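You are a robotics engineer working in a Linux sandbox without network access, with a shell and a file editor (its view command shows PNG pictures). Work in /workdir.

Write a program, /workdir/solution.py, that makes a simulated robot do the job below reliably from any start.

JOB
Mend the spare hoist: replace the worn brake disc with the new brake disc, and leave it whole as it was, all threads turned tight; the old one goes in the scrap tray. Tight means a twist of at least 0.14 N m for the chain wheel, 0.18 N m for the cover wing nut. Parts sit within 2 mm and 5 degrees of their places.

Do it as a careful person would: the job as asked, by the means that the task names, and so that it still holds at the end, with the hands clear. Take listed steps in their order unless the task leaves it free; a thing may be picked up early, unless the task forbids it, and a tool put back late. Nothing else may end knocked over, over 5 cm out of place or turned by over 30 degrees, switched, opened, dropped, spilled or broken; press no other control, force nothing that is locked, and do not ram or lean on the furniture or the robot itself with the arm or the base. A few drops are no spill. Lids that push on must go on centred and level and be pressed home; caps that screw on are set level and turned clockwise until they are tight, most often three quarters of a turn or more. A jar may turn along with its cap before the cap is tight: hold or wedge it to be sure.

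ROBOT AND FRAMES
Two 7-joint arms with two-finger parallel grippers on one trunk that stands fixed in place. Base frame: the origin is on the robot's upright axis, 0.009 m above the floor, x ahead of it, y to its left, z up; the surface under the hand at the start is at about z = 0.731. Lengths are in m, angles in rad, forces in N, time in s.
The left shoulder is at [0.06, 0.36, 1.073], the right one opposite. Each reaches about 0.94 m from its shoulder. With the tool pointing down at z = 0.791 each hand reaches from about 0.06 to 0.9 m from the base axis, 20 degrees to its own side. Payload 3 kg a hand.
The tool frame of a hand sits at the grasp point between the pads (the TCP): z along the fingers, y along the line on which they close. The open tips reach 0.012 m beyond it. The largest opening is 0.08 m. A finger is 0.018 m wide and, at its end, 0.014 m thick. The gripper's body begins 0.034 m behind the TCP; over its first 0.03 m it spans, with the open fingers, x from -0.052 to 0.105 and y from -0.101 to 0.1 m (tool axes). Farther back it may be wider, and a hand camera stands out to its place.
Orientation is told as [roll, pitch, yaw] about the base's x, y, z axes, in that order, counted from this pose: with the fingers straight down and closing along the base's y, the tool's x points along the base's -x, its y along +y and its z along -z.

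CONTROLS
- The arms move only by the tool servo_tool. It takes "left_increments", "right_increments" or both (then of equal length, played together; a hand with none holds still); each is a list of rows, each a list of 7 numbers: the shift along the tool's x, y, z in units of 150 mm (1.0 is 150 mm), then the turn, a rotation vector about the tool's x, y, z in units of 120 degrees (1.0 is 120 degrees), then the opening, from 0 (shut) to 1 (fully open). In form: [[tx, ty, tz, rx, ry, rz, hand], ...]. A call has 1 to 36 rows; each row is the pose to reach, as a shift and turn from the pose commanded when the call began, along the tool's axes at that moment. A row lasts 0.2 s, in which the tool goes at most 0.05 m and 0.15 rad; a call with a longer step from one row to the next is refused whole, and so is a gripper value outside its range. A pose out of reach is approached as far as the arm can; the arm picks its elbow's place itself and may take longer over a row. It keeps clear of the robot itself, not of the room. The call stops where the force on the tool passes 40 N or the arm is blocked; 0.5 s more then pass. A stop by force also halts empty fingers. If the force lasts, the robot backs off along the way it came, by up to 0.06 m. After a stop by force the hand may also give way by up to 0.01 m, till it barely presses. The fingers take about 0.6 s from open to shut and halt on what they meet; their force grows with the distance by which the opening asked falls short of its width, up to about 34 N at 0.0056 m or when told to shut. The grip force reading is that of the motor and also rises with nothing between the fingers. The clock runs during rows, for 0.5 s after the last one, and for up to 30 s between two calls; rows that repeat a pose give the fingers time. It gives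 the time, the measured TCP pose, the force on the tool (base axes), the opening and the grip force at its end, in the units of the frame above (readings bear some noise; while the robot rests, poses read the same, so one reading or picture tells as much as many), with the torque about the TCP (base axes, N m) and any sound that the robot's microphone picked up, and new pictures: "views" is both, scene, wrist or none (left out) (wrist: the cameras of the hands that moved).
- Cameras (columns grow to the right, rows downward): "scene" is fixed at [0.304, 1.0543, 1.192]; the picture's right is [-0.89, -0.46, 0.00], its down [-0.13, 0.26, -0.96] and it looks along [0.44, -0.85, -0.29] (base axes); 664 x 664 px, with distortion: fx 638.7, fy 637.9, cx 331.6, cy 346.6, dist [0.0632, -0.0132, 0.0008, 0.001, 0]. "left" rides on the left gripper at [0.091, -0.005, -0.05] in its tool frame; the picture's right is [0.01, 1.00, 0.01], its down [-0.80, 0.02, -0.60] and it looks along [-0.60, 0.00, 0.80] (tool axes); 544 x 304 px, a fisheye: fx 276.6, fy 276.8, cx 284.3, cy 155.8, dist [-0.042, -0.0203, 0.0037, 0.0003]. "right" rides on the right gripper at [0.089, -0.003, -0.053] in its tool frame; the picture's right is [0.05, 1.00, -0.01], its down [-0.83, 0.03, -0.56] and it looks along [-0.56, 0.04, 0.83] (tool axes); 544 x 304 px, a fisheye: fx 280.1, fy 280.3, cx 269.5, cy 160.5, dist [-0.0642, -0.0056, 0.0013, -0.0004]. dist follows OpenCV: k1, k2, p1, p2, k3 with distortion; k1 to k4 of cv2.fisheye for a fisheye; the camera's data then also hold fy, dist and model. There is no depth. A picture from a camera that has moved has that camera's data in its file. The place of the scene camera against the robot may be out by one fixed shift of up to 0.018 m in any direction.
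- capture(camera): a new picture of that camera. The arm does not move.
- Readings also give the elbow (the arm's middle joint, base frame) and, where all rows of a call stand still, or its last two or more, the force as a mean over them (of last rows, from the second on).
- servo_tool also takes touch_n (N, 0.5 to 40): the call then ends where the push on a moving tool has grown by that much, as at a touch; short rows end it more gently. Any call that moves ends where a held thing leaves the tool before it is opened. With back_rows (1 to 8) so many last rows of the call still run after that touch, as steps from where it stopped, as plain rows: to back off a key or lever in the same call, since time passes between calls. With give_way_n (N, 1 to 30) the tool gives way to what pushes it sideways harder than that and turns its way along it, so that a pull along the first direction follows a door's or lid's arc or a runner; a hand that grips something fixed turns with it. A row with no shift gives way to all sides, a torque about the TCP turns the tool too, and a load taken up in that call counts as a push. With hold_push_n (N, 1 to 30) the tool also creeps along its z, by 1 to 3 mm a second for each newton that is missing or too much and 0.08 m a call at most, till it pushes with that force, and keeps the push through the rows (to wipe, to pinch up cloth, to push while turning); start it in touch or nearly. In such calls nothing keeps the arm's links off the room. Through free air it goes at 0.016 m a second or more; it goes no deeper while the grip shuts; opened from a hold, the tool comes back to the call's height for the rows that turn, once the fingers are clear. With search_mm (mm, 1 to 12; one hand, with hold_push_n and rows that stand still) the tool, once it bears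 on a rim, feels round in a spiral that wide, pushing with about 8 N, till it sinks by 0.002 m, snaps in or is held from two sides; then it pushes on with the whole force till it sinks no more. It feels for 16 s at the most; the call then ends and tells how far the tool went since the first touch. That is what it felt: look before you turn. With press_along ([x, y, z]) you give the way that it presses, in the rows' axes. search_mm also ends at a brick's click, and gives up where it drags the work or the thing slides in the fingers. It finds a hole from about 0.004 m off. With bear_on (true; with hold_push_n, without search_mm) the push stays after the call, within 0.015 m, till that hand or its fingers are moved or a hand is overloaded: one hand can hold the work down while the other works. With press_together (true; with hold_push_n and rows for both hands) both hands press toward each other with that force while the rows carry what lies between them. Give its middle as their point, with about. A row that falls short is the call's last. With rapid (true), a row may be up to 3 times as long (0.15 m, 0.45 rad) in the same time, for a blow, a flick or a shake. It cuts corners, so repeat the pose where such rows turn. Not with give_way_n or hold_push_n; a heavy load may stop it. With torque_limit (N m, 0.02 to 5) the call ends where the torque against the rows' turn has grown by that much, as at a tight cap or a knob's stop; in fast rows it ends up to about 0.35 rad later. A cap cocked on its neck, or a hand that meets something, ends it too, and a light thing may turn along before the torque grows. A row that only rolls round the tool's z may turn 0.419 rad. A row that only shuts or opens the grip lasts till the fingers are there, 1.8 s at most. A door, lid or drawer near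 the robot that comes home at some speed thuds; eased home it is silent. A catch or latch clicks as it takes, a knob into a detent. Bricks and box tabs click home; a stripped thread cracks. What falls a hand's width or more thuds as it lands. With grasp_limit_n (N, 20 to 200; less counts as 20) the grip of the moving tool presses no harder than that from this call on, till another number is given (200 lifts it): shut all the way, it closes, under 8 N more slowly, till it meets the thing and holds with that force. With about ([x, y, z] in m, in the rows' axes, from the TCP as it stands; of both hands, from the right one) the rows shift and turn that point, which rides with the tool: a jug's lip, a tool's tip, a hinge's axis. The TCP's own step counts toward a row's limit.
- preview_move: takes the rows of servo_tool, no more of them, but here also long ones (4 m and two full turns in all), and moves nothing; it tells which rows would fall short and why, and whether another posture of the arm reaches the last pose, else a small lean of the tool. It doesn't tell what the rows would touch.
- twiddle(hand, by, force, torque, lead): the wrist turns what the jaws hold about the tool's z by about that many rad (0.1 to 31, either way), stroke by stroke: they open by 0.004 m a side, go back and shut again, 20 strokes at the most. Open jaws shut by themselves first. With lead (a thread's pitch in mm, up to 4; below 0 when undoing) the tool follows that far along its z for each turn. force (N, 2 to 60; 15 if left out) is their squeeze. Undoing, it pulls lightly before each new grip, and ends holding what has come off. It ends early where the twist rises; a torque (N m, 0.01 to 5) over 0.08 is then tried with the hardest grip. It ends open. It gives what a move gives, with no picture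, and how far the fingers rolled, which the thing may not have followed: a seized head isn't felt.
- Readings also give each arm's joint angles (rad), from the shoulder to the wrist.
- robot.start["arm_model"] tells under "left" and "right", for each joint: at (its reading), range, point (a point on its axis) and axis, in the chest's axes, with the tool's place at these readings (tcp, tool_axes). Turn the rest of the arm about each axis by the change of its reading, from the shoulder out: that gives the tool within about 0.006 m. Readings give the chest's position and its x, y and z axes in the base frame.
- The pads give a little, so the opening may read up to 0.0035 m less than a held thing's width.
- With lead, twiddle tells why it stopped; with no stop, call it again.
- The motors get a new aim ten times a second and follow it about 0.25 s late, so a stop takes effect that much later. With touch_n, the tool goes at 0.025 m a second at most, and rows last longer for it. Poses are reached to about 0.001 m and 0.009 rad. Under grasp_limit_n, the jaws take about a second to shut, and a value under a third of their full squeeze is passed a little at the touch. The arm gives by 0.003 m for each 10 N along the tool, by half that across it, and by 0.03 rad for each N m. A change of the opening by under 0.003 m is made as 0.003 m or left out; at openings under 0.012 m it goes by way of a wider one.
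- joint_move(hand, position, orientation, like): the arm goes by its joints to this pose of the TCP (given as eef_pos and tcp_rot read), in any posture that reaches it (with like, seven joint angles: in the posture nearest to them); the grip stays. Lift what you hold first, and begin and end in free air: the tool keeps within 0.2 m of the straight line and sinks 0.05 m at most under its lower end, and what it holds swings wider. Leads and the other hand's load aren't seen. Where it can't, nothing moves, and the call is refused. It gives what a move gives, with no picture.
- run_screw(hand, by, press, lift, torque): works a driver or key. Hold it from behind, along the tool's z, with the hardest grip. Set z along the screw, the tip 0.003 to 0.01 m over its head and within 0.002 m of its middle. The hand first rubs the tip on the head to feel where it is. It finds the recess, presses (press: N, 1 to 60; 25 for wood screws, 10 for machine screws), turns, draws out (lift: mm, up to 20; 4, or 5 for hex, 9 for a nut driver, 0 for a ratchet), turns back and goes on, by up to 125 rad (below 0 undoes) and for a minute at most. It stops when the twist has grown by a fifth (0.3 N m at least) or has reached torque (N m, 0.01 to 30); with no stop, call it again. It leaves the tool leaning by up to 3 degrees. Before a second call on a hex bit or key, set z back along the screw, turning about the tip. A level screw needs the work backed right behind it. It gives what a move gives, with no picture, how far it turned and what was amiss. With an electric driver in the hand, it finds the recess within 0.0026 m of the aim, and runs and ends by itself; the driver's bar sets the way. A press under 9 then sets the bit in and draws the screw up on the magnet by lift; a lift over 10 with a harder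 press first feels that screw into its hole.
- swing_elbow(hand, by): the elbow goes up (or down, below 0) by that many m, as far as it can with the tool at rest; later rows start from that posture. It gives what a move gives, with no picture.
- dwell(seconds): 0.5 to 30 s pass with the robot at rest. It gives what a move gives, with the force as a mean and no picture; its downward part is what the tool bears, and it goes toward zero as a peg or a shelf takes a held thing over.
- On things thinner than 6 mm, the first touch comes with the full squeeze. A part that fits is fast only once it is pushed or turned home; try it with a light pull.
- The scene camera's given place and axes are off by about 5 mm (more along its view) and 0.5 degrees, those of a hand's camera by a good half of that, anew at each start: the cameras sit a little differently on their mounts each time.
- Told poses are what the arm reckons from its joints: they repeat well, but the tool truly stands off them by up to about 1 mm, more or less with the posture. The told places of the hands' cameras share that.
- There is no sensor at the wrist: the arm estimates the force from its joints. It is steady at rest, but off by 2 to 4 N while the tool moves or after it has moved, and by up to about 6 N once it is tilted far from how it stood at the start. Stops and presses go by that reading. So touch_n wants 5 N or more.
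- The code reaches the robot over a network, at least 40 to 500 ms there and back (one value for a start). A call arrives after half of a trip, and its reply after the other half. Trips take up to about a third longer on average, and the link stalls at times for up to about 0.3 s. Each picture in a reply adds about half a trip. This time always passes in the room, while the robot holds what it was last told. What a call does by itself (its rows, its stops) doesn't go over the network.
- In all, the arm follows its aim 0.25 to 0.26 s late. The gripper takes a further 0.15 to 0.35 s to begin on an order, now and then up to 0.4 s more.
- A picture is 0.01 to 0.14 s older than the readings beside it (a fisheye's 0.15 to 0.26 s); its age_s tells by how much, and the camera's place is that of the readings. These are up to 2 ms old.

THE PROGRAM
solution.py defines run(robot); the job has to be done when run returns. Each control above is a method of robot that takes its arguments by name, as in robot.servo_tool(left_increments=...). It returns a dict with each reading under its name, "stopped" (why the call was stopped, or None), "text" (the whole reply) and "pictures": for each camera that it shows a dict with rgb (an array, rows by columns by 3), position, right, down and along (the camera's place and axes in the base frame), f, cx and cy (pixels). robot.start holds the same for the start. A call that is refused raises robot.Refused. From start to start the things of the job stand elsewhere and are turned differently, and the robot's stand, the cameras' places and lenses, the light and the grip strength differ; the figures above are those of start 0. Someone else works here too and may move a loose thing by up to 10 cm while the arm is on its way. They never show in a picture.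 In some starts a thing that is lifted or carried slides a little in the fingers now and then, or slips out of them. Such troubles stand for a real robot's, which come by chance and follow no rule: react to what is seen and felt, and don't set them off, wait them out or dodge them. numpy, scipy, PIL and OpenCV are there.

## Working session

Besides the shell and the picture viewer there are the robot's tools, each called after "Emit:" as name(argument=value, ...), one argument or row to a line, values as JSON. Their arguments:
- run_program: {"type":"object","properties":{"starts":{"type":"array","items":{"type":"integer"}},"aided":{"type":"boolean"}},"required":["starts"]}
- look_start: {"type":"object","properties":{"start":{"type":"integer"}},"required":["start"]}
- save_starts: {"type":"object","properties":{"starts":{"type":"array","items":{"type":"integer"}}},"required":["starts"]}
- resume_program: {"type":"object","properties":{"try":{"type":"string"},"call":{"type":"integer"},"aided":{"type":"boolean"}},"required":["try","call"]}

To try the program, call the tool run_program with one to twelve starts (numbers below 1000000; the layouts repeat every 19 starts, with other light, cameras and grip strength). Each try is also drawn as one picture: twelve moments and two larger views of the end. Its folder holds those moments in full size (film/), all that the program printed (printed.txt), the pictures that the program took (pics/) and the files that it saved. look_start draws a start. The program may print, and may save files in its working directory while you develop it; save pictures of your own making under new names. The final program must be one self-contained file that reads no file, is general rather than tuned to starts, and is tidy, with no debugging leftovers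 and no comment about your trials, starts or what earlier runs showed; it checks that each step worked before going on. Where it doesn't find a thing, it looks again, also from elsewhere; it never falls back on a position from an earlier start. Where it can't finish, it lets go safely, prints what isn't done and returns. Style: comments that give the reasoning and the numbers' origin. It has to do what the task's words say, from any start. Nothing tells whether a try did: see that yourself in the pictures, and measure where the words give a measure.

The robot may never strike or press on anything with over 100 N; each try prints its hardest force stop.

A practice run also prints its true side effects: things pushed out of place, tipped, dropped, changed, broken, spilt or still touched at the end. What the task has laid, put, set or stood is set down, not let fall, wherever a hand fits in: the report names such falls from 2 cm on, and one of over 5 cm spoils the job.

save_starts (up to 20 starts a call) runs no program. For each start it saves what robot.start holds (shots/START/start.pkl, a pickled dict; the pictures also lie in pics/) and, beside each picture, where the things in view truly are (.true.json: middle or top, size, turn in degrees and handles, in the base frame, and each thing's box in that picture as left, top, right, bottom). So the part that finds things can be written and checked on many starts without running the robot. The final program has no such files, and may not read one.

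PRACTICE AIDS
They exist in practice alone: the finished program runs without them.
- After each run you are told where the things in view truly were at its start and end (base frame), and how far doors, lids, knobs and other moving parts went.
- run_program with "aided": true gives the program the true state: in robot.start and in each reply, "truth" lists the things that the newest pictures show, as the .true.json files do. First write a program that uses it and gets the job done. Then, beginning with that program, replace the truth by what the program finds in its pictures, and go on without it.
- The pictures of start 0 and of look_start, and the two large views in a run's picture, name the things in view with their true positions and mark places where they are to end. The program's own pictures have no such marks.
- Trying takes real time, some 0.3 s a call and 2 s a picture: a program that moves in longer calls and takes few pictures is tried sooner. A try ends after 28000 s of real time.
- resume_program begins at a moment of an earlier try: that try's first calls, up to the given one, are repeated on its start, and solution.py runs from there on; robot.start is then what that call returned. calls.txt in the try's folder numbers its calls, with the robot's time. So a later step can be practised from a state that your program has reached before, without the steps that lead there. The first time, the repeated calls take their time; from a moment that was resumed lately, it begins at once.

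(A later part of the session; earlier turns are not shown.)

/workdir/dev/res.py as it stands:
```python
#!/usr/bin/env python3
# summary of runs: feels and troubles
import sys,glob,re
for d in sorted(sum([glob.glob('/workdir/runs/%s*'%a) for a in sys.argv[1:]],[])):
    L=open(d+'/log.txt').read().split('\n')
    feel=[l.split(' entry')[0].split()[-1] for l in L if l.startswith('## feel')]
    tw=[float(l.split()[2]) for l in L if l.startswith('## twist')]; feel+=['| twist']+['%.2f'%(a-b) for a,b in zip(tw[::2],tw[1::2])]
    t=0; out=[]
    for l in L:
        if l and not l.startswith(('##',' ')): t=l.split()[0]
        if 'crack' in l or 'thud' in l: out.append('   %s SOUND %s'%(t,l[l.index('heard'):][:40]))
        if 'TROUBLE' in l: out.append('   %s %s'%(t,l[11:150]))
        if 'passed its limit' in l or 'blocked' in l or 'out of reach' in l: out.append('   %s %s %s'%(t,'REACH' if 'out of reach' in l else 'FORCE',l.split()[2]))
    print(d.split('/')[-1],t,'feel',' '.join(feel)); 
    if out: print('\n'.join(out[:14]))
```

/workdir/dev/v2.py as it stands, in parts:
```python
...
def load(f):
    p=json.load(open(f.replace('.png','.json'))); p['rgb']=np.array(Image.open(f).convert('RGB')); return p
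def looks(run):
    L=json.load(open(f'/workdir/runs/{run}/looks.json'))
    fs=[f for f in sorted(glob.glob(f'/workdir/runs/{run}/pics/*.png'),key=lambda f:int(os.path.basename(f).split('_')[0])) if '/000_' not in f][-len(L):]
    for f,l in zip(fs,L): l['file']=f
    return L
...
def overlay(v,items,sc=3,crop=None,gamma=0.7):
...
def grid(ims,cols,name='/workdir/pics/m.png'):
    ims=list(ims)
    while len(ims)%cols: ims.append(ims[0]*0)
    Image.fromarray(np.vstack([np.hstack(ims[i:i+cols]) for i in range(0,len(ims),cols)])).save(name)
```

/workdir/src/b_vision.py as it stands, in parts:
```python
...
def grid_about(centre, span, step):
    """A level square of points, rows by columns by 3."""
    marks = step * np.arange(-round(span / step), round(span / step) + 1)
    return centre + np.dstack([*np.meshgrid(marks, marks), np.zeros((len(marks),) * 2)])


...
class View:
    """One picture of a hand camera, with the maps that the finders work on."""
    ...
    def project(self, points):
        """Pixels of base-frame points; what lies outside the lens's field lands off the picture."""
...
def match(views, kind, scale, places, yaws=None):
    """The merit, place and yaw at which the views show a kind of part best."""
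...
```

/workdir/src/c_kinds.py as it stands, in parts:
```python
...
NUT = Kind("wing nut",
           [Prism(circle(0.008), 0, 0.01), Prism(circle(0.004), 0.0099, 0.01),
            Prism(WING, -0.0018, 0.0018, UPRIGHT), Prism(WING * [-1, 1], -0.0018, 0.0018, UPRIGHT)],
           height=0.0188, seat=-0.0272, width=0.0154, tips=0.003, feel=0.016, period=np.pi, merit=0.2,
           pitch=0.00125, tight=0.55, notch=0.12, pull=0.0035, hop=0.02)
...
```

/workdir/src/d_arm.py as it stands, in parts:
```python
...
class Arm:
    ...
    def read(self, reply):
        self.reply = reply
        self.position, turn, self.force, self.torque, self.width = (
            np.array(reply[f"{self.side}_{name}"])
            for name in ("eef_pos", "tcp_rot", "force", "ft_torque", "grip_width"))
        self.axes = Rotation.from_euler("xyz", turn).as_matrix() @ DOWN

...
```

Emit:
run_program(
  starts=[137,138,139,140,141,142,143,144,145,146,147,148],
)

```text
start 137: the program ran to its end; ended at 1452 s after 653 calls; force stops 0; side effects: none; picture: runs/039_start137/film.png
truly, at the start (base frame, m): bronze backing ring middle [0.761, 0.042, 0.827], turned -83.0 degrees; ratchet middle [0.761, 0.042, 0.834], turned -83.0 degrees; new brake disc middle [0.618, 0.25, 0.76], turned 134.0 degrees; hoist cover middle [0.761, 0.042, 0.875], turned -83.0 degrees; chain wheel middle [0.761, 0.042, 0.861], turned -83.0 degrees; cover wing nut middle [0.754, 0.104, 0.879], turned -83.0 degrees; cover wing nut middle [0.768, -0.02, 0.88], turned 26.0 degrees; hoist scrap top [0.698, -0.167, 0.743], turned -127.0 degrees; disc rest middle [0.619, 0.255, 0.748], turned -60.0 degrees; scrap tray middle [0.698, -0.167, 0.753], turned -127.0 degrees
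truly, at the end (base frame, m): bronze backing ring middle [0.761, 0.042, 0.827], turned -83.0 degrees; ratchet middle [0.761, 0.042, 0.834], turned -83.0 degrees; hoist cover middle [0.761, 0.042, 0.875], turned -83.0 degrees; chain wheel middle [0.761, 0.042, 0.861], turned -75.0 degrees; cover wing nut middle [0.754, 0.104, 0.879], turned -22.0 degrees; cover wing nut middle [0.768, -0.02, 0.879], turned -81.0 degrees; worn brake disc middle [0.698, -0.165, 0.746], turned -103.0 degrees; hoist scrap top [0.698, -0.167, 0.743], turned -127.0 degrees
The hoist is mended.

start 138: the program ran to its end; ended at 1570 s after 713 calls; force stops 0; side effects: none; picture: runs/039_start138/film.png
truly, at the start (base frame, m): bronze backing ring middle [0.747, -0.075, 0.829], turned -96.0 degrees; ratchet middle [0.747, -0.075, 0.836], turned -96.0 degrees; new brake disc middle [0.848, 0.182, 0.76], turned 49.0 degrees; hoist cover middle [0.747, -0.075, 0.877], turned -96.0 degrees; chain wheel middle [0.747, -0.075, 0.862], turned -96.0 degrees; cover wing nut middle [0.753, -0.013, 0.88], turned -96.0 degrees; cover wing nut middle [0.74, -0.136, 0.88], turned -96.0 degrees; worn brake disc middle [0.747, -0.075, 0.843], turned -96.0 degrees; hoist scrap top [0.795, -0.31, 0.746], turned -94.0 degrees; disc rest middle [0.849, 0.18, 0.75], turned -106.0 degrees
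truly, at the end (base frame, m): bronze backing ring middle [0.747, -0.075, 0.829], turned -96.0 degrees; ratchet middle [0.747, -0.075, 0.836], turned -96.0 degrees; new brake disc middle [0.747, -0.075, 0.843], turned 26.0 degrees; hoist cover middle [0.747, -0.074, 0.877], turned -96.0 degrees; chain wheel middle [0.747, -0.075, 0.862], turned -21.0 degrees; cover wing nut middle [0.753, -0.013, 0.88], turned -69.0 degrees; cover wing nut middle [0.74, -0.136, 0.88], turned -65.0 degrees; worn brake disc middle [0.797, -0.31, 0.749], turned -122.0 degrees; hoist scrap top [0.795, -0.31, 0.746], turned -94.0 degrees
Trouble with the chain wheel: it slipped out of the right hand.
Trouble with the chain wheel: it slipped out of the right hand.
The hoist is mended.

start 139: the program ran to its end; ended at 1514 s after 632 calls; force stops 0; side effects: none; picture: runs/039_start139/film.png
truly, at the start (base frame, m): bronze backing ring middle [0.707, -0.065, 0.825], turned -95.0 degrees; ratchet middle [0.707, -0.065, 0.833], turned -95.0 degrees; new brake disc middle [0.604, 0.172, 0.753], turned 56.0 degrees; hoist cover middle [0.707, -0.065, 0.877], turned -95.0 degrees; chain wheel middle [0.707, -0.065, 0.861], turned -95.0 degrees; cover wing nut middle [0.712, 0.0, 0.882], turned -75.0 degrees; cover wing nut middle [0.701, -0.131, 0.88], turned -95.0 degrees; worn brake disc middle [0.707, -0.065, 0.84], turned -95.0 degrees; hoist scrap top [0.68, -0.359, 0.736], turned -73.0 degrees; scrap tray middle [0.68, -0.359, 0.746], turned -73.0 degrees; disc rest middle [0.604, 0.172, 0.741], turned -127.0 degrees
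truly, at the end (base frame, m): bronze backing ring middle [0.707, -0.065, 0.825], turned -95.0 degrees; ratchet middle [0.707, -0.065, 0.833], turned -95.0 degrees; new brake disc middle [0.707, -0.065, 0.84], turned 39.0 degrees; hoist cover middle [0.707, -0.064, 0.877], turned -95.0 degrees; chain wheel middle [0.707, -0.065, 0.861], turned 43.0 degrees; cover wing nut middle [0.712, 0.0, 0.88], turned -71.0 degrees; cover wing nut middle [0.701, -0.131, 0.88], turned -75.0 degrees; worn brake disc middle [0.681, -0.357, 0.739], turned -119.0 degrees; hoist scrap top [0.68, -0.359, 0.736], turned -73.0 degrees
Trouble with the cover: it slipped out of the right hand.
The hoist is mended.

start 140: the program ran to its end; ended at 1476 s after 556 calls; force stops 0; side effects: none; picture: runs/039_start140/film.png
truly, at the start (base frame, m): bronze backing ring middle [0.655, 0.084, 0.829], turned -92.0 degrees; ratchet middle [0.655, 0.084, 0.836], turned -92.0 degrees; new brake disc middle [0.529, 0.291, 0.761], turned 62.0 degrees; hoist cover middle [0.655, 0.084, 0.877], turned -92.0 degrees; chain wheel middle [0.655, 0.084, 0.863], turned -92.0 degrees; cover wing nut middle [0.657, 0.146, 0.881], turned 58.0 degrees; cover wing nut middle [0.653, 0.022, 0.881], turned 139.0 degrees; hoist scrap top [0.674, -0.287, 0.745], turned -101.0 degrees; disc rest middle [0.532, 0.287, 0.75], turned -103.0 degrees; hoist leaflet middle [0.875, 0.47, 0.875], turned -78.0 degrees; scrap tray middle [0.674, -0.287, 0.755], turned -101.0 degrees
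truly, at the end (base frame, m): bronze backing ring middle [0.655, 0.084, 0.829], turned -92.0 degrees; ratchet middle [0.655, 0.084, 0.836], turned -88.0 degrees; hoist cover middle [0.656, 0.084, 0.877], turned -92.0 degrees; chain wheel middle [0.655, 0.084, 0.863], turned 9.0 degrees; cover wing nut middle [0.32, 0.234, 0.75], turned 22.0 degrees; cover wing nut middle [0.465, -0.116, 0.75], turned 19.0 degrees; worn brake disc middle [0.673, -0.286, 0.748], turned -114.0 degrees; hoist scrap top [0.674, -0.287, 0.745], turned -101.0 degrees; disc rest middle [0.532, 0.287, 0.75], turned -103.0 degrees
Trouble with the cover: the fingers did not close on it squarely.
Trouble with the wing nut: the left hand cannot reach [0.166 0.235 0.978].
Trouble with the wing nut: the left hand cannot reach [0.166 0.204 0.978].
Trouble with the wing nut: the left hand met something on its way.
Trouble with the wing nut: the left hand met something on its way.
Trouble with the wing nut: the left hand met something on its way.
Trouble with the wing nut: the left hand met something on its way.
Stopped: every try with the wing nut failed. Not done: screw on the wing nut, screw on the wing nut.

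start 141: the program ran to its end; ended at 1737 s after 782 calls; force stops 0; side effects: none; picture: runs/039_start141/film.png
truly, at the start (base frame, m): bronze backing ring middle [0.704, 0.124, 0.821], turned -88.0 degrees; ratchet middle [0.704, 0.124, 0.828], turned -88.0 degrees; new brake disc middle [0.543, 0.3, 0.753], turned 75.0 degrees; hoist cover middle [0.704, 0.124, 0.869], turned -88.0 degrees; chain wheel middle [0.704, 0.124, 0.855], turned -88.0 degrees; cover wing nut middle [0.702, 0.186, 0.873], turned -88.0 degrees; cover wing nut middle [0.706, 0.062, 0.873], turned -88.0 degrees; worn brake disc middle [0.704, 0.124, 0.835], turned -88.0 degrees; hoist scrap top [0.588, -0.172, 0.737], turned -87.0 degrees; disc rest middle [0.542, 0.298, 0.742], turned -84.0 degrees; scrap tray middle [0.588, -0.172, 0.746], turned -87.0 degrees
truly, at the end (base frame, m): bronze backing ring middle [0.704, 0.124, 0.821], turned -88.0 degrees; ratchet middle [0.704, 0.124, 0.828], turned -88.0 degrees; new brake disc middle [0.704, 0.124, 0.835], turned 51.0 degrees; hoist cover middle [0.705, 0.124, 0.869], turned -88.0 degrees; chain wheel middle [0.704, 0.124, 0.855], turned 42.0 degrees; cover wing nut middle [0.702, 0.186, 0.873], turned -99.0 degrees; cover wing nut middle [0.706, 0.062, 0.873], turned -86.0 degrees; worn brake disc middle [0.587, -0.171, 0.74], turned -99.0 degrees; hoist scrap top [0.588, -0.172, 0.737], turned -87.0 degrees; disc rest middle [0.542, 0.298, 0.742], turned -84.0 degrees
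Trouble with the cover: it does not go on.
Trouble with the wing nut: the wing nut is not to be seen.
The hoist is mended.

start 142: the program ran to its end; ended at 1439 s after 613 calls; force stops 0; side effects: none; picture: runs/039_start142/film.png
truly, at the start (base frame, m): bronze backing ring middle [0.692, 0.134, 0.819], turned -89.0 degrees; ratchet middle [0.692, 0.134, 0.826], turned -89.0 degrees; new brake disc middle [0.567, 0.267, 0.751], turned 71.0 degrees; hoist cover middle [0.692, 0.134, 0.867], turned -89.0 degrees; chain wheel middle [0.692, 0.134, 0.852], turned -89.0 degrees; cover wing nut middle [0.69, 0.196, 0.87], turned -89.0 degrees; cover wing nut middle [0.693, 0.072, 0.871], turned 9.0 degrees; hoist scrap top [0.626, -0.168, 0.735], turned -67.0 degrees; scrap tray middle [0.626, -0.168, 0.745], turned -67.0 degrees; disc rest middle [0.568, 0.263, 0.74], turned -123.0 degrees
truly, at the end (base frame, m): bronze backing ring middle [0.692, 0.134, 0.819], turned -89.0 degrees; ratchet middle [0.692, 0.134, 0.826], turned -89.0 degrees; hoist cover middle [0.692, 0.133, 0.867], turned -89.0 degrees; chain wheel middle [0.692, 0.134, 0.852], turned -63.0 degrees; cover wing nut middle [0.69, 0.196, 0.87], turned -108.0 degrees; cover wing nut middle [0.693, 0.072, 0.87], turned -122.0 degrees; worn brake disc middle [0.626, -0.168, 0.738], turned -102.0 degrees; hoist scrap top [0.626, -0.168, 0.735], turned -67.0 degrees
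The hoist is mended.

start 143: the program ran to its end; ended at 1548 s after 660 calls; force stops 1, the hardest at 40 N; side effects: none; picture: runs/039_start143/film.png
truly, at the start (base frame, m): bronze backing ring middle [0.656, 0.036, 0.841], turned -86.0 degrees; ratchet middle [0.656, 0.036, 0.849], turned -86.0 degrees; new brake disc middle [0.585, 0.251, 0.767], turned -128.0 degrees; hoist cover middle [0.656, 0.036, 0.893], turned -86.0 degrees; chain wheel middle [0.656, 0.036, 0.877], turned -86.0 degrees; cover wing nut middle [0.651, 0.101, 0.899], turned -63.0 degrees; cover wing nut middle [0.661, -0.03, 0.898], turned 50.0 degrees; worn brake disc middle [0.656, 0.036, 0.856], turned -86.0 degrees; hoist scrap top [0.702, -0.219, 0.752], turned -76.0 degrees; scrap tray middle [0.702, -0.219, 0.762], turned -76.0 degrees; disc rest middle [0.583, 0.255, 0.756], turned -115.0 degrees
truly, at the end (base frame, m): bronze backing ring middle [0.656, 0.036, 0.841], turned -86.0 degrees; ratchet middle [0.656, 0.036, 0.849], turned -86.0 degrees; new brake disc middle [0.656, 0.036, 0.856], turned -144.0 degrees; hoist cover middle [0.656, 0.035, 0.893], turned -86.0 degrees; chain wheel middle [0.656, 0.036, 0.877], turned 19.0 degrees; cover wing nut middle [0.651, 0.101, 0.896], turned -117.0 degrees; cover wing nut middle [0.661, -0.03, 0.896], turned 12.0 degrees; worn brake disc middle [0.702, -0.218, 0.755], turned -107.0 degrees; hoist scrap top [0.702, -0.219, 0.752], turned -76.0 degrees
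The hoist is mended.

start 144: the program ran to its end; ended at 1550 s after 650 calls; force stops 0; side effects: none; picture: runs/039_start144/film.png
truly, at the start (base frame, m): bronze backing ring middle [0.653, -0.028, 0.831], turned -92.0 degrees; ratchet middle [0.653, -0.028, 0.838], turned -92.0 degrees; new brake disc middle [0.609, 0.228, 0.763], turned 86.0 degrees; hoist cover middle [0.653, -0.028, 0.88], turned -92.0 degrees; chain wheel middle [0.653, -0.028, 0.865], turned -92.0 degrees; cover wing nut middle [0.655, 0.034, 0.884], turned 16.0 degrees; cover wing nut middle [0.651, -0.09, 0.885], turned -84.0 degrees; hoist scrap top [0.562, -0.351, 0.747], turned -128.0 degrees; disc rest middle [0.612, 0.227, 0.752], turned -94.0 degrees; scrap tray middle [0.562, -0.351, 0.757], turned -128.0 degrees
truly, at the end (base frame, m): bronze backing ring middle [0.653, -0.028, 0.831], turned -92.0 degrees; ratchet middle [0.653, -0.028, 0.838], turned -92.0 degrees; hoist cover middle [0.654, -0.028, 0.88], turned -92.0 degrees; chain wheel middle [0.653, -0.028, 0.865], turned 8.0 degrees; cover wing nut middle [0.655, 0.034, 0.884], turned -114.0 degrees; cover wing nut middle [0.651, -0.09, 0.884], turned 7.0 degrees; worn brake disc middle [0.563, -0.349, 0.75], turned -119.0 degrees; hoist scrap top [0.562, -0.351, 0.747], turned -128.0 degrees; scrap tray middle [0.562, -0.351, 0.757], turned -128.0 degrees
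The hoist is mended.

start 145: the program ran to its end; ended at 1632 s after 696 calls; force stops 0; side effects: none; picture: runs/039_start145/film.png
truly, at the start (base frame, m): bronze backing ring middle [0.764, 0.063, 0.833], turned -96.0 degrees; ratchet middle [0.764, 0.063, 0.84], turned -96.0 degrees; new brake disc middle [0.625, 0.246, 0.765], turned 81.0 degrees; hoist cover middle [0.764, 0.063, 0.881], turned -96.0 degrees; chain wheel middle [0.764, 0.063, 0.866], turned -96.0 degrees; cover wing nut middle [0.771, 0.124, 0.884], turned -96.0 degrees; cover wing nut middle [0.758, 0.002, 0.884], turned -96.0 degrees; hoist scrap top [0.642, -0.199, 0.75], turned -147.0 degrees; scrap tray middle [0.642, -0.199, 0.76], turned -147.0 degrees; disc rest middle [0.627, 0.247, 0.754], turned -111.0 degrees
truly, at the end (base frame, m): bronze backing ring middle [0.764, 0.063, 0.833], turned -96.0 degrees; ratchet middle [0.764, 0.063, 0.84], turned -96.0 degrees; hoist cover middle [0.765, 0.062, 0.881], turned -96.0 degrees; chain wheel middle [0.764, 0.063, 0.866], turned 79.0 degrees; cover wing nut middle [0.771, 0.124, 0.884], turned -63.0 degrees; cover wing nut middle [0.758, 0.002, 0.884], turned -141.0 degrees; worn brake disc middle [0.639, -0.198, 0.753], turned -93.0 degrees; hoist scrap top [0.642, -0.199, 0.75], turned -147.0 degrees
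Trouble with the chain wheel: it slipped out of the left hand.
Trouble with the wing nut: the wing nut is not to be seen.
The hoist is mended.

start 146: the program ran to its end; ended at 1531 s after 675 calls; force stops 0; side effects: none; picture: runs/039_start146/film.png
truly, at the start (base frame, m): bronze backing ring middle [0.672, 0.095, 0.827], turned -88.0 degrees; ratchet middle [0.672, 0.095, 0.834], turned -88.0 degrees; new brake disc middle [0.582, 0.256, 0.757], turned 76.0 degrees; hoist cover middle [0.672, 0.095, 0.876], turned -88.0 degrees; chain wheel middle [0.672, 0.095, 0.862], turned -88.0 degrees; cover wing nut middle [0.67, 0.158, 0.882], turned 28.0 degrees; cover wing nut middle [0.674, 0.032, 0.88], turned -88.0 degrees; worn brake disc middle [0.672, 0.095, 0.841], turned -88.0 degrees; hoist scrap top [0.68, -0.164, 0.742], turned -64.0 degrees; scrap tray middle [0.68, -0.164, 0.752], turned -64.0 degrees; disc rest middle [0.586, 0.253, 0.746], turned -130.0 degrees
truly, at the end (base frame, m): bronze backing ring middle [0.672, 0.095, 0.827], turned -88.0 degrees; ratchet middle [0.672, 0.095, 0.834], turned -88.0 degrees; new brake disc middle [0.672, 0.095, 0.841], turned 107.0 degrees; hoist cover middle [0.672, 0.095, 0.876], turned -89.0 degrees; chain wheel middle [0.672, 0.095, 0.862], turned 62.0 degrees; cover wing nut middle [0.67, 0.158, 0.88], turned -121.0 degrees; cover wing nut middle [0.674, 0.032, 0.88], turned -132.0 degrees; worn brake disc middle [0.677, -0.164, 0.745], turned -102.0 degrees; hoist scrap top [0.68, -0.164, 0.742], turned -64.0 degrees
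Trouble with the new disc: the fingers did not close on it squarely.
Trouble with the wing nut: the left hand cannot reach [ 0.483 -0.104  0.957].
The hoist is mended.

start 147: the program ran to its end; ended at 1510 s after 666 calls; force stops 0; side effects: none; picture: runs/039_start147/film.png
truly, at the start (base frame, m): bronze backing ring middle [0.728, 0.089, 0.839], turned -96.0 degrees; ratchet middle [0.728, 0.089, 0.847], turned -97.0 degrees; new brake disc middle [0.798, 0.233, 0.767], turned -127.0 degrees; hoist cover middle [0.728, 0.089, 0.891], turned -96.0 degrees; chain wheel middle [0.728, 0.089, 0.875], turned -96.0 degrees; cover wing nut middle [0.735, 0.154, 0.895], turned -132.0 degrees; cover wing nut middle [0.72, 0.023, 0.897], turned -37.0 degrees; worn brake disc middle [0.728, 0.089, 0.854], turned -97.0 degrees; hoist scrap top [0.757, -0.297, 0.751], turned -143.0 degrees
truly, at the end (base frame, m): bronze backing ring middle [0.728, 0.089, 0.839], turned -97.0 degrees; ratchet middle [0.728, 0.089, 0.847], turned -97.0 degrees; new brake disc middle [0.727, 0.088, 0.854], turned -56.0 degrees; hoist cover middle [0.728, 0.089, 0.891], turned -96.0 degrees; chain wheel middle [0.728, 0.089, 0.875], turned -70.0 degrees; cover wing nut middle [0.735, 0.154, 0.894], turned -73.0 degrees; cover wing nut middle [0.72, 0.023, 0.894], turned -89.0 degrees; worn brake disc middle [0.759, -0.297, 0.754], turned -120.0 degrees; hoist scrap top [0.758, -0.297, 0.751], turned -143.0 degrees
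Trouble with the wing nut: it slipped out of the left hand.
The hoist is mended.

start 148: the program ran to its end; ended at 1437 s after 632 calls; force stops 0; side effects: none; picture: runs/039_start148/film.png
truly, at the start (base frame, m): bronze backing ring middle [0.693, -0.058, 0.83], turned -92.0 degrees; ratchet middle [0.693, -0.058, 0.837], turned -92.0 degrees; new brake disc middle [0.575, 0.196, 0.758], turned 45.0 degrees; hoist cover middle [0.693, -0.058, 0.881], turned -92.0 degrees; chain wheel middle [0.693, -0.058, 0.866], turned -92.0 degrees; cover wing nut middle [0.695, 0.008, 0.887], turned 92.0 degrees; cover wing nut middle [0.691, -0.124, 0.885], turned -92.0 degrees; hoist scrap top [0.822, -0.346, 0.741], turned -85.0 degrees; disc rest middle [0.575, 0.196, 0.746], turned -135.0 degrees; scrap tray middle [0.822, -0.346, 0.752], turned -85.0 degrees
truly, at the end (base frame, m): bronze backing ring middle [0.693, -0.058, 0.83], turned -92.0 degrees; ratchet middle [0.693, -0.058, 0.837], turned -92.0 degrees; hoist cover middle [0.693, -0.059, 0.881], turned -92.0 degrees; chain wheel middle [0.693, -0.058, 0.866], turned -65.0 degrees; cover wing nut middle [0.695, 0.008, 0.885], turned 47.0 degrees; cover wing nut middle [0.691, -0.124, 0.885], turned 9.0 degrees; worn brake disc middle [0.819, -0.345, 0.744], turned -119.0 degrees; hoist scrap top [0.822, -0.346, 0.741], turned -85.0 degrees
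The hoist is mended.
```

```bash
cd /workdir && python3 dev/res.py 039 | cut -c1-150; f=runs/039_start140/log.txt; grep '## survey' $f; n=$(grep -n 'TROUBLE' $f | head -1 | cut -d: -f1); sed -n "$((n-9)),$((n+12))p" $f | sed 's/, /,/g' | cut -c1-200
```

```text
039_start137 1452 feel 0.1 1.5 0.0 0.0 1.0 -0.1 0.0 -0.0 -0.1 | twist -0.02 0.46 0.38 0.38 0.56 0.54 0.71
039_start138 1570 feel 0.2 0.7 1.1 -0.1 1.3 0.1 0.2 -0.0 0.1 | twist 0.11 0.59 0.23 0.64 0.46 0.58
   646 put_aside/take_up/take_stop it slipped out of the right hand
   685 set_down/travel/creep/take_stop it slipped out of the right hand
039_start139 1514 feel 0.4 1.8 0.4 -0.1 1.3 -0.1 0.1 -0.3 -0.3 | twist 0.64 0.50 0.68 0.34 0.66
   490 SOUND heard: thud'] 
   490 set_down/travel/creep/take_stop it slipped out of the right hand
039_start140 1476 feel -0.7 0.8 -0.2 -0.2 1.1 -0.2 -0.1 | twist 0.60
   1197 lay_on/take_up/shut the fingers did not close on it squarely
   1322 REACH take_up/locate/look_round/travel
   1324 REACH take_up/locate/look_round/travel
   1325 REACH take_up/locate/look_round/travel
   1326 REACH take_up/locate/look_round/travel
   1326 take_up/locate/look_round/travel the left hand cannot reach [0.166 0.235 0.978]
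   1330 REACH free_hand
   1331 REACH free_hand
   1333 REACH free_hand
   1333 free_hand the left hand cannot reach [0.166 0.204 0.978]
   1396 locate/look_closely/travel/creep the left hand met something on its way
   1418 locate/look_closely/travel/creep the left hand met something on its way
   1441 locate/look_closely/travel/creep the left hand met something on its way
   1464 locate/look_closely/travel/creep the left hand met something on its way
039_start141 1736 feel 0.3 -0.3 -0.1 0.0 1.1 -0.1 0.1 -0.3 -0.1 | twist 0.00 0.17 0.45 0.32 0.54 0.77 0.35 0.52 0.70
   1051 lay_on/slip_on it does not go on
   1261 screw_on/take_up/locate the wing nut is not to be seen
039_start142 1439 feel -0.3 0.5 -0.2 0.0 1.1 -0.0 0.0 -0.1 -0.2 | twist -0.03 0.35 0.18 0.62 0.36 0.66
039_start143 1548 feel -0.7 -0.5 0.0 -0.0 1.0 -0.2 0.0 -0.5 -0.9 | twist 0.12 0.46 0.46 0.73 0.47 0.72
   760 FORCE take_up/straddle_disc/feel_top/touch
039_start144 1550 feel 0.0 0.1 0.4 0.1 1.2 0.1 0.0 0.1 0.0 | twist 0.20 0.56 0.47 0.60 0.45 0.64
039_start145 1632 feel 0.2 0.0 -0.2 -0.1 1.1 0.1 0.1 -0.2 -0.2 | twist 0.48 0.58 0.38 0.84
   638 put_aside/take_up/take_stop it slipped out of the left hand
   1200 screw_on/take_up/locate the wing nut is not to be seen
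039_start146 1531 feel 0.4 0.2 5.1 0.4 0.3 1.5 0.3 0.5 -0.1 -0.4 | twist 0.14 0.57 0.46 0.54 0.73 0.26 0.52 0.80
   696 lay_on/take_up/shut the fingers did not close on it squarely
   1288 REACH take_up/locate/look_closely/travel
   1290 REACH take_up/locate/look_closely/travel
   1290 take_up/locate/look_closely/travel the left hand cannot reach [ 0.483 -0.104  0.957]
   1295 REACH free_hand
039_start147 1510 feel -0.3 0.1 -0.1 -0.2 1.0 -0.2 -0.1 -0.4 -0.2 | twist 0.14 0.42 0.56 0.48 0.67
   1060 SOUND heard: thud'] 
   1060 start_thread/slip_on/travel/take_stop it slipped out of the left hand
039_start148 1437 feel 0.0 1.5 -0.2 -0.7 0.8 -0.3 -0.4 -0.8 -0.3 | twist 0.15 0.44 0.46 0.73 0.57
## survey 0.9744 -1.6045 0.7413 [0.6553, 0.0842, 0.8982] [0.6542, 0.0842, 0.8982] [0.3953, 0.1742] [0.4653, -0.1158] [0.3653, 0.3442] [0.4653, -0.0258] [0.4653, 0.0842] [0.3653, 0.0342] [0.3753, -0.1958]
1180 L take_up/locate/look_closely/travel p=[0.3651,0.3439,0.9582] r=[-0.002,0.0,-0.033] F=[0.0,1.1,-0.7] Tz=-0.15 w=0.08/0 j=[0.1,0.1,0.8,-0.1]   
1186 L locate/look_closely/travel/creep p=[0.3655,0.344,0.8442] r=[-0.002,0.0,-0.033] F=[0.0,0.4,-1.6] Tz=0.04 w=0.08/0 j=[0.2,0.1,0.3,-0.0]   
1188 L take_up/locate/look_closely/look p=[0.3655,0.344,0.8443] r=[-0.002,0.0,-0.042] F=[0.0,0.5,-1.6] Tz=0.05 w=0.08/0 j=[0.2,0.1,0.3,-0.1]   
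## look 27
## match cover 1 0.5302 [0.3654,0.345,0.7413] 1.56
## fit cover [0.3658,0.3446,0.7413,1.5332,0.9744]
1192 L lay_on/take_up/travel/creep p=[0.3661,0.3444,0.8148] r=[-0.002,0.0,-0.042] F=[0.6,1.3,-0.4] Tz=0.15 w=0.0728/0 j=[0.2,0.0,0.1,-0.0]   
1195 L lay_on/take_up/creep p=[0.3656,0.3452,0.784] r=[-0.002,0.0,-0.042] F=[0.6,1.4,-0.2] Tz=0.06 w=0.0728/0 j=[0.1,-0.2,0.0,0.2]   
1197 L lay_on/take_up/shut p=[0.3656,0.3452,0.7841] r=[-0.002,0.0,-0.035] F=[0.7,1.2,-0.1] Tz=0.09 w=0.053/0 j=[0.1,-0.2,0.0,0.2]   
## TROUBLE lay_on/take_up/shut the fingers did not close on it squarely
1198 L free_hand/let_go/open_to p=[0.3656,0.3452,0.7841] r=[-0.002,0.0,-0.035] F=[0.9,1.1,-0.2] Tz=0.07 w=0.0617/0 j=[0.0,-0.2,0.0,0.2]   
1202 L free_hand p=[0.3654,0.3443,0.9585] r=[-0.002,0.0,-0.035] F=[-0.5,-0.4,-0.4] Tz=-0.05 w=0.0617/0 j=[0.2,0.2,0.8,-0.1]   
1205 L lay_on/take_up/limber_up/travel p=[0.6144,0.3591,1.1] r=[0.009,0.0,0.003] F=[0.7,0.5,-0.9] Tz=-0.11 w=0.0617/0 j=[0.2,-0.0,1.1,0.0]   
1207 L take_up/limber_up/travel/creep p=[0.6143,0.3591,1.1001] r=[0.009,-0.002,0.003] F=[0.7,0.5,-0.8] Tz=-0.09 w=0.0617/0 j=[0.2,-0.0,1.1,0.0]   
1208 L lay_on/take_up/limber_up/unwind p=[0.6144,0.3595,1.1001] r=[-0.001,0.0,0.002] F=[0.9,1.2,0.0] Tz=-0.07 w=0.0617/0 j=[0.2,0.0,1.1,0.0]   
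1212 L take_up/locate/look_closely/travel p=[0.3659,0.3455,0.9583] r=[-0.003,-0.002,-0.038] F=[-0.3,0.2,0.4] Tz=-0.04 w=0.0797/0 j=[0.2,0.2,0.8,-0.1]   
1218 L locate/look_closely/travel/creep p=[0.3656,0.3457,0.8446] r=[-0.004,-0.002,-0.037] F=[1.0,0.8,-1.3] Tz=0.15 w=0.0797/0 j=[0.2,0.1,0.3,-0.1]   
1220 L take_up/locate/look_closely/look p=[0.3657,0.3456,0.8447] r=[0.003,0.005,-0.036] F=[0.7,0.5,-0.9] Tz=0.13 w=0.0797/0 j=[0.2,0.1,0.3,-0.1]   
## look 28
## match cover 1 0.5345 [0.3658,0.3456,0.7413] 1.56
## fit cover [0.3662,0.3452,0.7413,1.536,0.9744]
1223 L lay_on/take_up/travel/creep p=[0.3666,0.3457,0.8145] r=[0.003,0.005,-0.036] F=[1.0,0.9,-0.8] Tz=0.22 w=0.0722/0 j=[0.2,-0.0,0.2,0.0]   
```

```bash
cd /workdir && f=runs/039_start140/log.txt; n=$(grep -n 'TROUBLE' $f | sed -n 2p | cut -d: -f1); sed -n "$((n-26)),\$p" $f | sed 's/, /,/g; s/hand out of reach,approached as far as the arm can//' | grep -v 'limber_up\|/look p=' | cut -c1-250 | head -70
```

```text
1277 L locate/look_closely/travel/creep p=[0.396,0.1741,0.8174] r=[0.004,0.003,0.304] F=[1.0,0.3,-0.7] Tz=0.08 w=0.08/0 j=[0.5,-0.3,0.3,1.0]   
## look 29
## match wing nut 1 0.0699 [0.3942,0.1847,0.7413] 0.26
1282 L take_up/locate/look_round/travel p=[0.3657,0.1148,0.979] r=[-0.004,0.246,-0.002] F=[-0.9,1.7,-1.2] Tz=0.00 w=0.08/0 j=[0.6,0.3,1.1,0.4]   
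1284 L locate/look_round/travel/creep p=[0.3657,0.115,0.979] r=[-0.004,0.246,0.0] F=[-1.0,1.9,-1.1] Tz=0.00 w=0.08/0 j=[0.6,0.3,1.1,0.4]   
## look 30
1289 L take_up/locate/look_round/travel p=[0.3667,0.2354,0.9777] r=[0.004,0.251,0.002] F=[-0.9,0.7,-1.8] Tz=-0.07 w=0.08/0 j=[0.4,0.3,1.1,0.2]   
1290 L locate/look_round/travel/creep p=[0.3658,0.2345,0.9786] r=[0.004,0.251,0.002] F=[-0.7,0.5,-2.2] Tz=-0.15 w=0.08/0 j=[0.4,0.3,1.1,0.2]   
## look 31
## match wing nut 2 0.1531 [0.4962,0.2547,0.7413] 2.21
1302 L take_up/locate/look_closely/travel p=[0.4966,0.2541,0.9572] r=[-0.002,0.0,-0.932] F=[0.3,0.9,-1.0] Tz=0.06 w=0.08/0 j=[0.3,0.1,0.7,-0.7]   
1308 L locate/look_closely/travel/creep p=[0.4961,0.2542,0.8175] r=[-0.002,0.0,-0.932] F=[1.0,0.0,-1.5] Tz=0.07 w=0.08/0 j=[0.2,-0.2,0.3,-0.6]   
## look 32
## match wing nut 1 0.165 [0.4952,0.2627,0.7413] 0.26
1316 L take_up/locate/look_round/travel p=[0.1655,0.1152,0.9783] r=[0.002,0.253,-0.002] F=[1.3,0.1,-1.4] Tz=-0.07 w=0.08/0 j=[0.7,0.7,1.3,0.5]   
1318 L locate/look_round/travel/creep p=[0.1656,0.1152,0.9784] r=[0.002,0.253,-0.003] F=[1.2,0.1,-1.3] Tz=-0.07 w=0.08/0 j=[0.7,0.7,1.3,0.5]   
## look 33
1322 L take_up/locate/look_round/travel p=[0.1667,0.1994,0.9775] r=[-0.003,0.246,0.0] F=[-0.7,0.8,0.3] Tz=0.01 w=0.08/0 j=[0.9,0.9,1.8,0.0]  ["left : row 4 (row 4: the arm would meet the robot's body; short by 0.035 m and 0.0 rad)"] 
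1324 L take_up/locate/look_round/travel p=[0.1664,0.2006,0.9777] r=[-0.003,0.246,0.0] F=[-0.2,1.0,0.4] Tz=-0.09 w=0.08/0 j=[0.9,0.9,1.8,0.0]  ["left : row 1 (row 1: the arm would meet the robot's body; short by 0.031 m and 0.0 rad)"] 
1325 L take_up/locate/look_round/travel p=[0.1665,0.2007,0.9776] r=[-0.003,0.248,0.0] F=[-0.4,1.1,0.3] Tz=-0.12 w=0.08/0 j=[0.9,0.9,1.8,0.0]  ["left : row 1 (row 1: the arm would meet the robot's body; short by 0.031 m and 0.0 rad)"] 
1326 L take_up/locate/look_round/travel p=[0.1665,0.2007,0.9776] r=[-0.003,0.248,0.0] F=[-0.3,0.9,0.3] Tz=-0.10 w=0.08/0 j=[0.9,0.9,1.8,0.0]  ["left : row 1 (row 1: the arm would meet the robot's body; short by 0.031 m and 0.0 rad)"] 
## TROUBLE take_up/locate/look_round/travel the left hand cannot reach [0.166 0.235 0.978]
1327 L free_hand/let_go/open_to p=[0.1665,0.2007,0.9776] r=[-0.003,0.248,0.0] F=[-0.3,1.1,0.3] Tz=-0.11 w=0.08/0 j=[0.9,0.9,1.8,0.0]   
1329 L free_hand p=[0.1665,0.2007,0.9776] r=[-0.003,0.248,0.0] F=[-0.3,1.0,0.4] Tz=-0.08 w=0.08/0 j=[0.9,0.9,1.8,0.0]   
1330 L free_hand p=[0.1665,0.2007,0.9776] r=[-0.003,0.248,0.0] F=[-0.3,0.8,0.5] Tz=-0.11 w=0.08/0 j=[0.9,0.9,1.8,0.0]  ["left : row 1 (row 1: the arm would meet the robot's body; short by 0.003 m and 0.0 rad)"] 
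1331 L free_hand p=[0.1665,0.2007,0.9776] r=[-0.003,0.248,0.0] F=[-0.2,1.0,0.4] Tz=-0.12 w=0.08/0 j=[0.9,0.9,1.8,0.0]  ["left : row 1 (row 1: the arm would meet the robot's body; short by 0.003 m and 0.0 rad)"] 
1333 L free_hand p=[0.1665,0.2007,0.9776] r=[-0.003,0.248,0.0] F=[-0.3,0.9,0.5] Tz=-0.09 w=0.08/0 j=[0.9,0.9,1.8,0.0]  ["left : row 1 (row 1: the arm would meet the robot's body; short by 0.003 m and 0.0 rad)"] 
## TROUBLE free_hand the left hand cannot reach [0.166 0.204 0.978]
1334 L free_hand/let_go/open_to p=[0.1665,0.2006,0.9776] r=[0.003,0.253,0.001] F=[-0.5,1.2,0.3] Tz=-0.06 w=0.08/0 j=[0.9,0.9,1.8,0.0]   
1336 L free_hand p=[0.1665,0.2006,0.9776] r=[0.003,0.253,0.001] F=[-0.4,1.2,0.2] Tz=-0.02 w=0.08/0 j=[0.9,0.9,1.8,0.0]   
1353 L take_up/locate/look_closely/travel p=[0.4957,0.2544,0.9581] r=[-0.002,0.0,2.409] F=[0.1,0.3,-1.0] Tz=-0.02 w=0.08/0 j=[0.0,0.0,0.7,-3.6]   
1360 L locate/look_closely/travel/creep p=[0.4957,0.2543,0.8173] r=[-0.002,0.0,2.409] F=[0.2,0.2,-0.1] Tz=0.18 w=0.08/0 j=[0.0,-0.0,0.3,-3.6]   
## look 34
## match wing nut 1 0.0973 [0.5062,0.2537,0.7413] 0.13
1371 L take_up/locate/look_round/travel p=[0.4661,0.1951,0.9782] r=[-0.004,0.251,-0.005] F=[0.1,1.4,-1.0] Tz=-0.03 w=0.08/0 j=[0.2,0.1,1.1,0.3]   
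1372 L locate/look_round/travel/creep p=[0.4661,0.1952,0.9781] r=[-0.004,0.251,-0.005] F=[0.1,1.4,-0.9] Tz=-0.02 w=0.08/0 j=[0.2,0.1,1.1,0.3]   
## look 35
1377 L take_up/locate/look_round/travel p=[0.4658,0.3146,0.9787] r=[0.0,0.251,0.002] F=[0.4,0.2,-1.5] Tz=0.04 w=0.08/0 j=[0.0,0.0,1.1,0.1]   
1379 L locate/look_round/travel/creep p=[0.4659,0.3143,0.9787] r=[0.0,0.251,0.002] F=[0.2,0.1,-1.6] Tz=0.03 w=0.08/0 j=[0.0,0.0,1.1,0.1]   
## look 36
## match wing nut 2 0.1979 [0.6022,0.1667,0.7413] 0.39
1389 L take_up/locate/look_closely/travel p=[0.602,0.1669,0.9574] r=[-0.002,0.002,-0.985] F=[-0.6,0.2,-0.5] Tz=-0.01 w=0.08/0 j=[0.2,-0.1,0.8,-0.6]   
1396 L locate/look_closely/travel/creep p=[0.604,0.1659,0.8249] r=[0.01,-0.016,-0.986] F=[0.1,2.4,2.7] Tz=0.04 w=0.08/0 j=[0.1,-0.1,0.5,-0.6] TOUCH  
## TROUBLE locate/look_closely/travel/creep the left hand met something on its way
1398 L free_hand/let_go/open_to p=[0.604,0.166,0.825] r=[0.01,-0.014,-0.986] F=[-0.3,2.8,3.1] Tz=0.05 w=0.08/0 j=[0.1,-0.1,0.5,-0.6]   
1401 L free_hand p=[0.6023,0.1665,0.9573] r=[0.007,-0.007,-0.986] F=[0.0,0.4,-1.4] Tz=-0.12 w=0.08/0 j=[0.2,-0.1,0.8,-0.6]   
1402 L free_hand p=[0.6039,0.1664,0.9581] r=[-0.002,-0.009,-0.984] F=[0.1,1.0,-1.5] Tz=-0.10 w=0.08/0 j=[0.2,-0.0,0.8,-0.6]   
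1412 L take_up/locate/look_closely/travel p=[0.6023,0.1662,0.9581] r=[0.002,-0.002,-0.983] F=[-0.2,1.1,-1.7] Tz=-0.15 w=0.08/0 j=[0.2,-0.1,0.8,-0.6]   
1418 L locate/look_closely/travel/creep p=[0.6034,0.1665,0.8246] r=[0.014,-0.025,-0.983] F=[0.2,0.6,0.9] Tz=-0.11 w=0.08/0 j=[0.2,-0.1,0.5,-0.6] TOUCH  
## TROUBLE locate/look_closely/travel/creep the left hand met something on its way
1420 L free_hand/let_go/open_to p=[0.6032,0.1665,0.8245] r=[0.012,-0.023,-0.983] F=[0.0,0.8,1.0] Tz=-0.11 w=0.08/0 j=[0.2,-0.1,0.5,-0.6]   
1423 L free_hand p=[0.6011,0.1679,0.9575] r=[0.011,-0.018,-0.983] F=[0.5,1.0,-0.5] Tz=-0.15 w=0.08/0 j=[0.2,-0.1,0.8,-0.6]   
1424 L free_hand p=[0.6028,0.1666,0.958] r=[0.0,-0.002,-0.983] F=[1.2,1.3,0.2] Tz=-0.17 w=0.08/0 j=[0.2,-0.1,0.8,-0.6]   
1434 L take_up/locate/look_closely/travel p=[0.6018,0.1663,0.9585] r=[-0.007,0.002,-0.986] F=[0.9,0.3,-1.4] Tz=-0.19 w=0.08/0 j=[0.2,-0.1,0.8,-0.6]   
1441 L locate/look_closely/travel/creep p=[0.6028,0.1665,0.825] r=[0.002,-0.017,-0.984] F=[-2.0,1.5,0.2] Tz=-0.02 w=0.08/0 j=[0.2,-0.1,0.5,-0.6] TOUCH  
## TROUBLE locate/look_closely/travel/creep the left hand met something on its way
1442 L free_hand/let_go/open_to p=[0.6027,0.1666,0.825] r=[0.002,-0.016,-0.984] F=[-1.2,1.0,-0.3] Tz=-0.02 w=0.08/0 j=[0.2,-0.1,0.5,-0.6]   
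1445 L free_hand p=[0.6024,0.1678,0.9575] r=[0.0,-0.011,-0.984] F=[-1.0,0.2,-0.7] Tz=-0.23 w=0.08/0 j=[0.2,-0.1,0.8,-0.6]   
1448 L free_hand p=[0.6025,0.1668,0.9577] r=[0.0,-0.002,-0.985] F=[-0.7,0.4,-0.6] Tz=-0.08 w=0.08/0 j=[0.2,-0.1,0.8,-0.6]   
1458 L take_up/locate/look_closely/travel p=[0.6023,0.1673,0.9576] r=[0.002,0.005,-0.983] F=[1.1,0.9,-0.7] Tz=-0.07 w=0.08/0 j=[0.2,-0.1,0.8,-0.6]   
1464 L locate/look_closely/travel/creep p=[0.6027,0.1667,0.8247] r=[0.012,-0.019,-0.982] F=[-0.4,3.0,1.4] Tz=-0.07 w=0.08/0 j=[0.2,-0.1,0.5,-0.5] TOUCH  
## TROUBLE locate/look_closely/travel/creep the left hand met something on its way
1466 L free_hand/let_go/open_to p=[0.6027,0.1667,0.8247] r=[0.012,-0.019,-0.982] F=[-0.1,2.8,1.0] Tz=-0.07 w=0.08/0 j=[0.2,-0.1,0.5,-0.5]   
1469 L free_hand p=[0.6007,0.1672,0.9573] r=[0.01,-0.014,-0.983] F=[-0.1,1.3,-1.5] Tz=-0.25 w=0.08/0 j=[0.2,-0.1,0.8,-0.6]   
1470 L free_hand p=[0.6028,0.1668,0.9581] r=[0.0,0.003,-0.983] F=[0.0,1.7,-1.8] Tz=-0.21 w=0.08/0 j=[0.2,-0.1,0.8,-0.6]   
## TROUBLE  every try with the wing nut failed
1474 L retire p=[0.3797,0.48,1.1] r=[-0.005,0.0,0.0] F=[0.6,1.0,-0.9] Tz=-0.30 w=0.08/0 j=[-0.1,-0.1,1.2,-0.3]   
1476 R retire p=[0.3798,-0.4806,1.0994] r=[-0.002,0.003,-0.002] F=[-0.5,-1.1,-0.9] Tz=0.01 w=0.0586/0 j=[0.2,0.1,1.2,-0.5]   
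```

```bash
cd /workdir && cat dev/v2.py; ls runs/039_start140/pics | sed -n '55,70p'
```

```text
import json,glob,sys,time,pickle,os
from PIL import Image
exec(''.join(open('/workdir/src/'+f).read() for f in ('a_head.py','b_vision.py','c_kinds.py')))
np.set_printoptions(precision=2,suppress=True,linewidth=200)
def load(f):
    p=json.load(open(f.replace('.png','.json'))); p['rgb']=np.array(Image.open(f).convert('RGB')); return p
def looks(run):
    L=json.load(open(f'/workdir/runs/{run}/looks.json'))
    fs=[f for f in sorted(glob.glob(f'/workdir/runs/{run}/pics/*.png'),key=lambda f:int(os.path.basename(f).split('_')[0])) if '/000_' not in f][-len(L):]
    for f,l in zip(fs,L): l['file']=f
    return L
def tru(T,name,near=None):
    c=[o for o in T if o['name']==name]
    if not c: return None
    o=c[0] if near is None else min(c,key=lambda o:np.linalg.norm(np.array(o['centre'])[:2]-near[:2]))
    return np.r_[o['centre'][:2],o['foot_top_z'][0],np.radians(o['yaw']),o['size'][0]]
RUNS=['019_start6']+['020_start%d'%k for k in (1,2,3,4,5,9,12,14)]
def overlay(v,items,sc=3,crop=None,gamma=0.7):
    im=(255*(v.picture['rgb']/255.)**gamma).astype(np.uint8)
    im=cv2.resize(im,None,fx=sc,fy=sc,interpolation=cv2.INTER_CUBIC); al=[]
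    for shape,pos,R,s in items:
        px=v.edges(shape,pos,R,s)[1]; al.append(px)
        for q in px: cv2.circle(im,tuple(np.round(((q+0.5)*sc-0.5)*8).astype(int)),8,(0,255,255),-1,cv2.LINE_AA,3)
    if crop:
        c=np.median(np.vstack(al),0)*sc; im=cv2.getRectSubPix(im,crop,(float(c[0]),float(c[1])))
    return im
def grid(ims,cols,name='/workdir/pics/m.png'):
    ims=list(ims)
    while len(ims)%cols: ims.append(ims[0]*0)
    Image.fromarray(np.vstack([np.hstack(ims[i:i+cols]) for i in range(0,len(ims),cols)])).save(name)
399_left.json
399_left.png
424_left.json
424_left.png
474_left.json
474_left.png
504_left.json
504_left.png
517_left.json
517_left.png
538_left.json
538_left.png
543_left.json
543_left.png
547_left.json
547_left.png
```

```bash
cd /workdir && cat > dev/t19.py <<'EOF'
exec(open('/workdir/dev/v2.py').read())
L=looks('039_start140'); ims=[]
P=np.array([0.32,0.234,0.7413])
vs=[]
for k in (29,30,31,32):
    v=View(load(L[k]['file']),np.array(L[k]['mount'])); vs.append(v)
    print(k,match([v],NUT,0.9744,grid_about(P,0.006,0.001)),v.project(P[None]))
    ims.append(overlay(v,[],sc=1.5))
print(match(vs[1:3],NUT,0.9744,grid_about(P,0.006,0.001)))
grid(ims,2)
EOF
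python3 dev/t19.py
```

```text
29 (np.float64(0.3527084305140406), array([0.32, 0.24, 0.74]), np.float64(0.39)) [[404.41  84.24]]
30 (np.float64(0.21106283597757206), array([0.33, 0.23, 0.74]), np.float64(0.39)) [[365.28  94.68]]
31 (np.float64(0.12950778989214115), array([0.32, 0.23, 0.74]), np.float64(3.12)) [[270.97  89.87]]
32 (np.float64(0.011986371897515231), array([0.33, 0.24, 0.74]), np.float64(0.0)) [[-100. -100.]]
(np.float64(0.10505309815923655), array([0.32, 0.23, 0.74]), np.float64(0.39))
```

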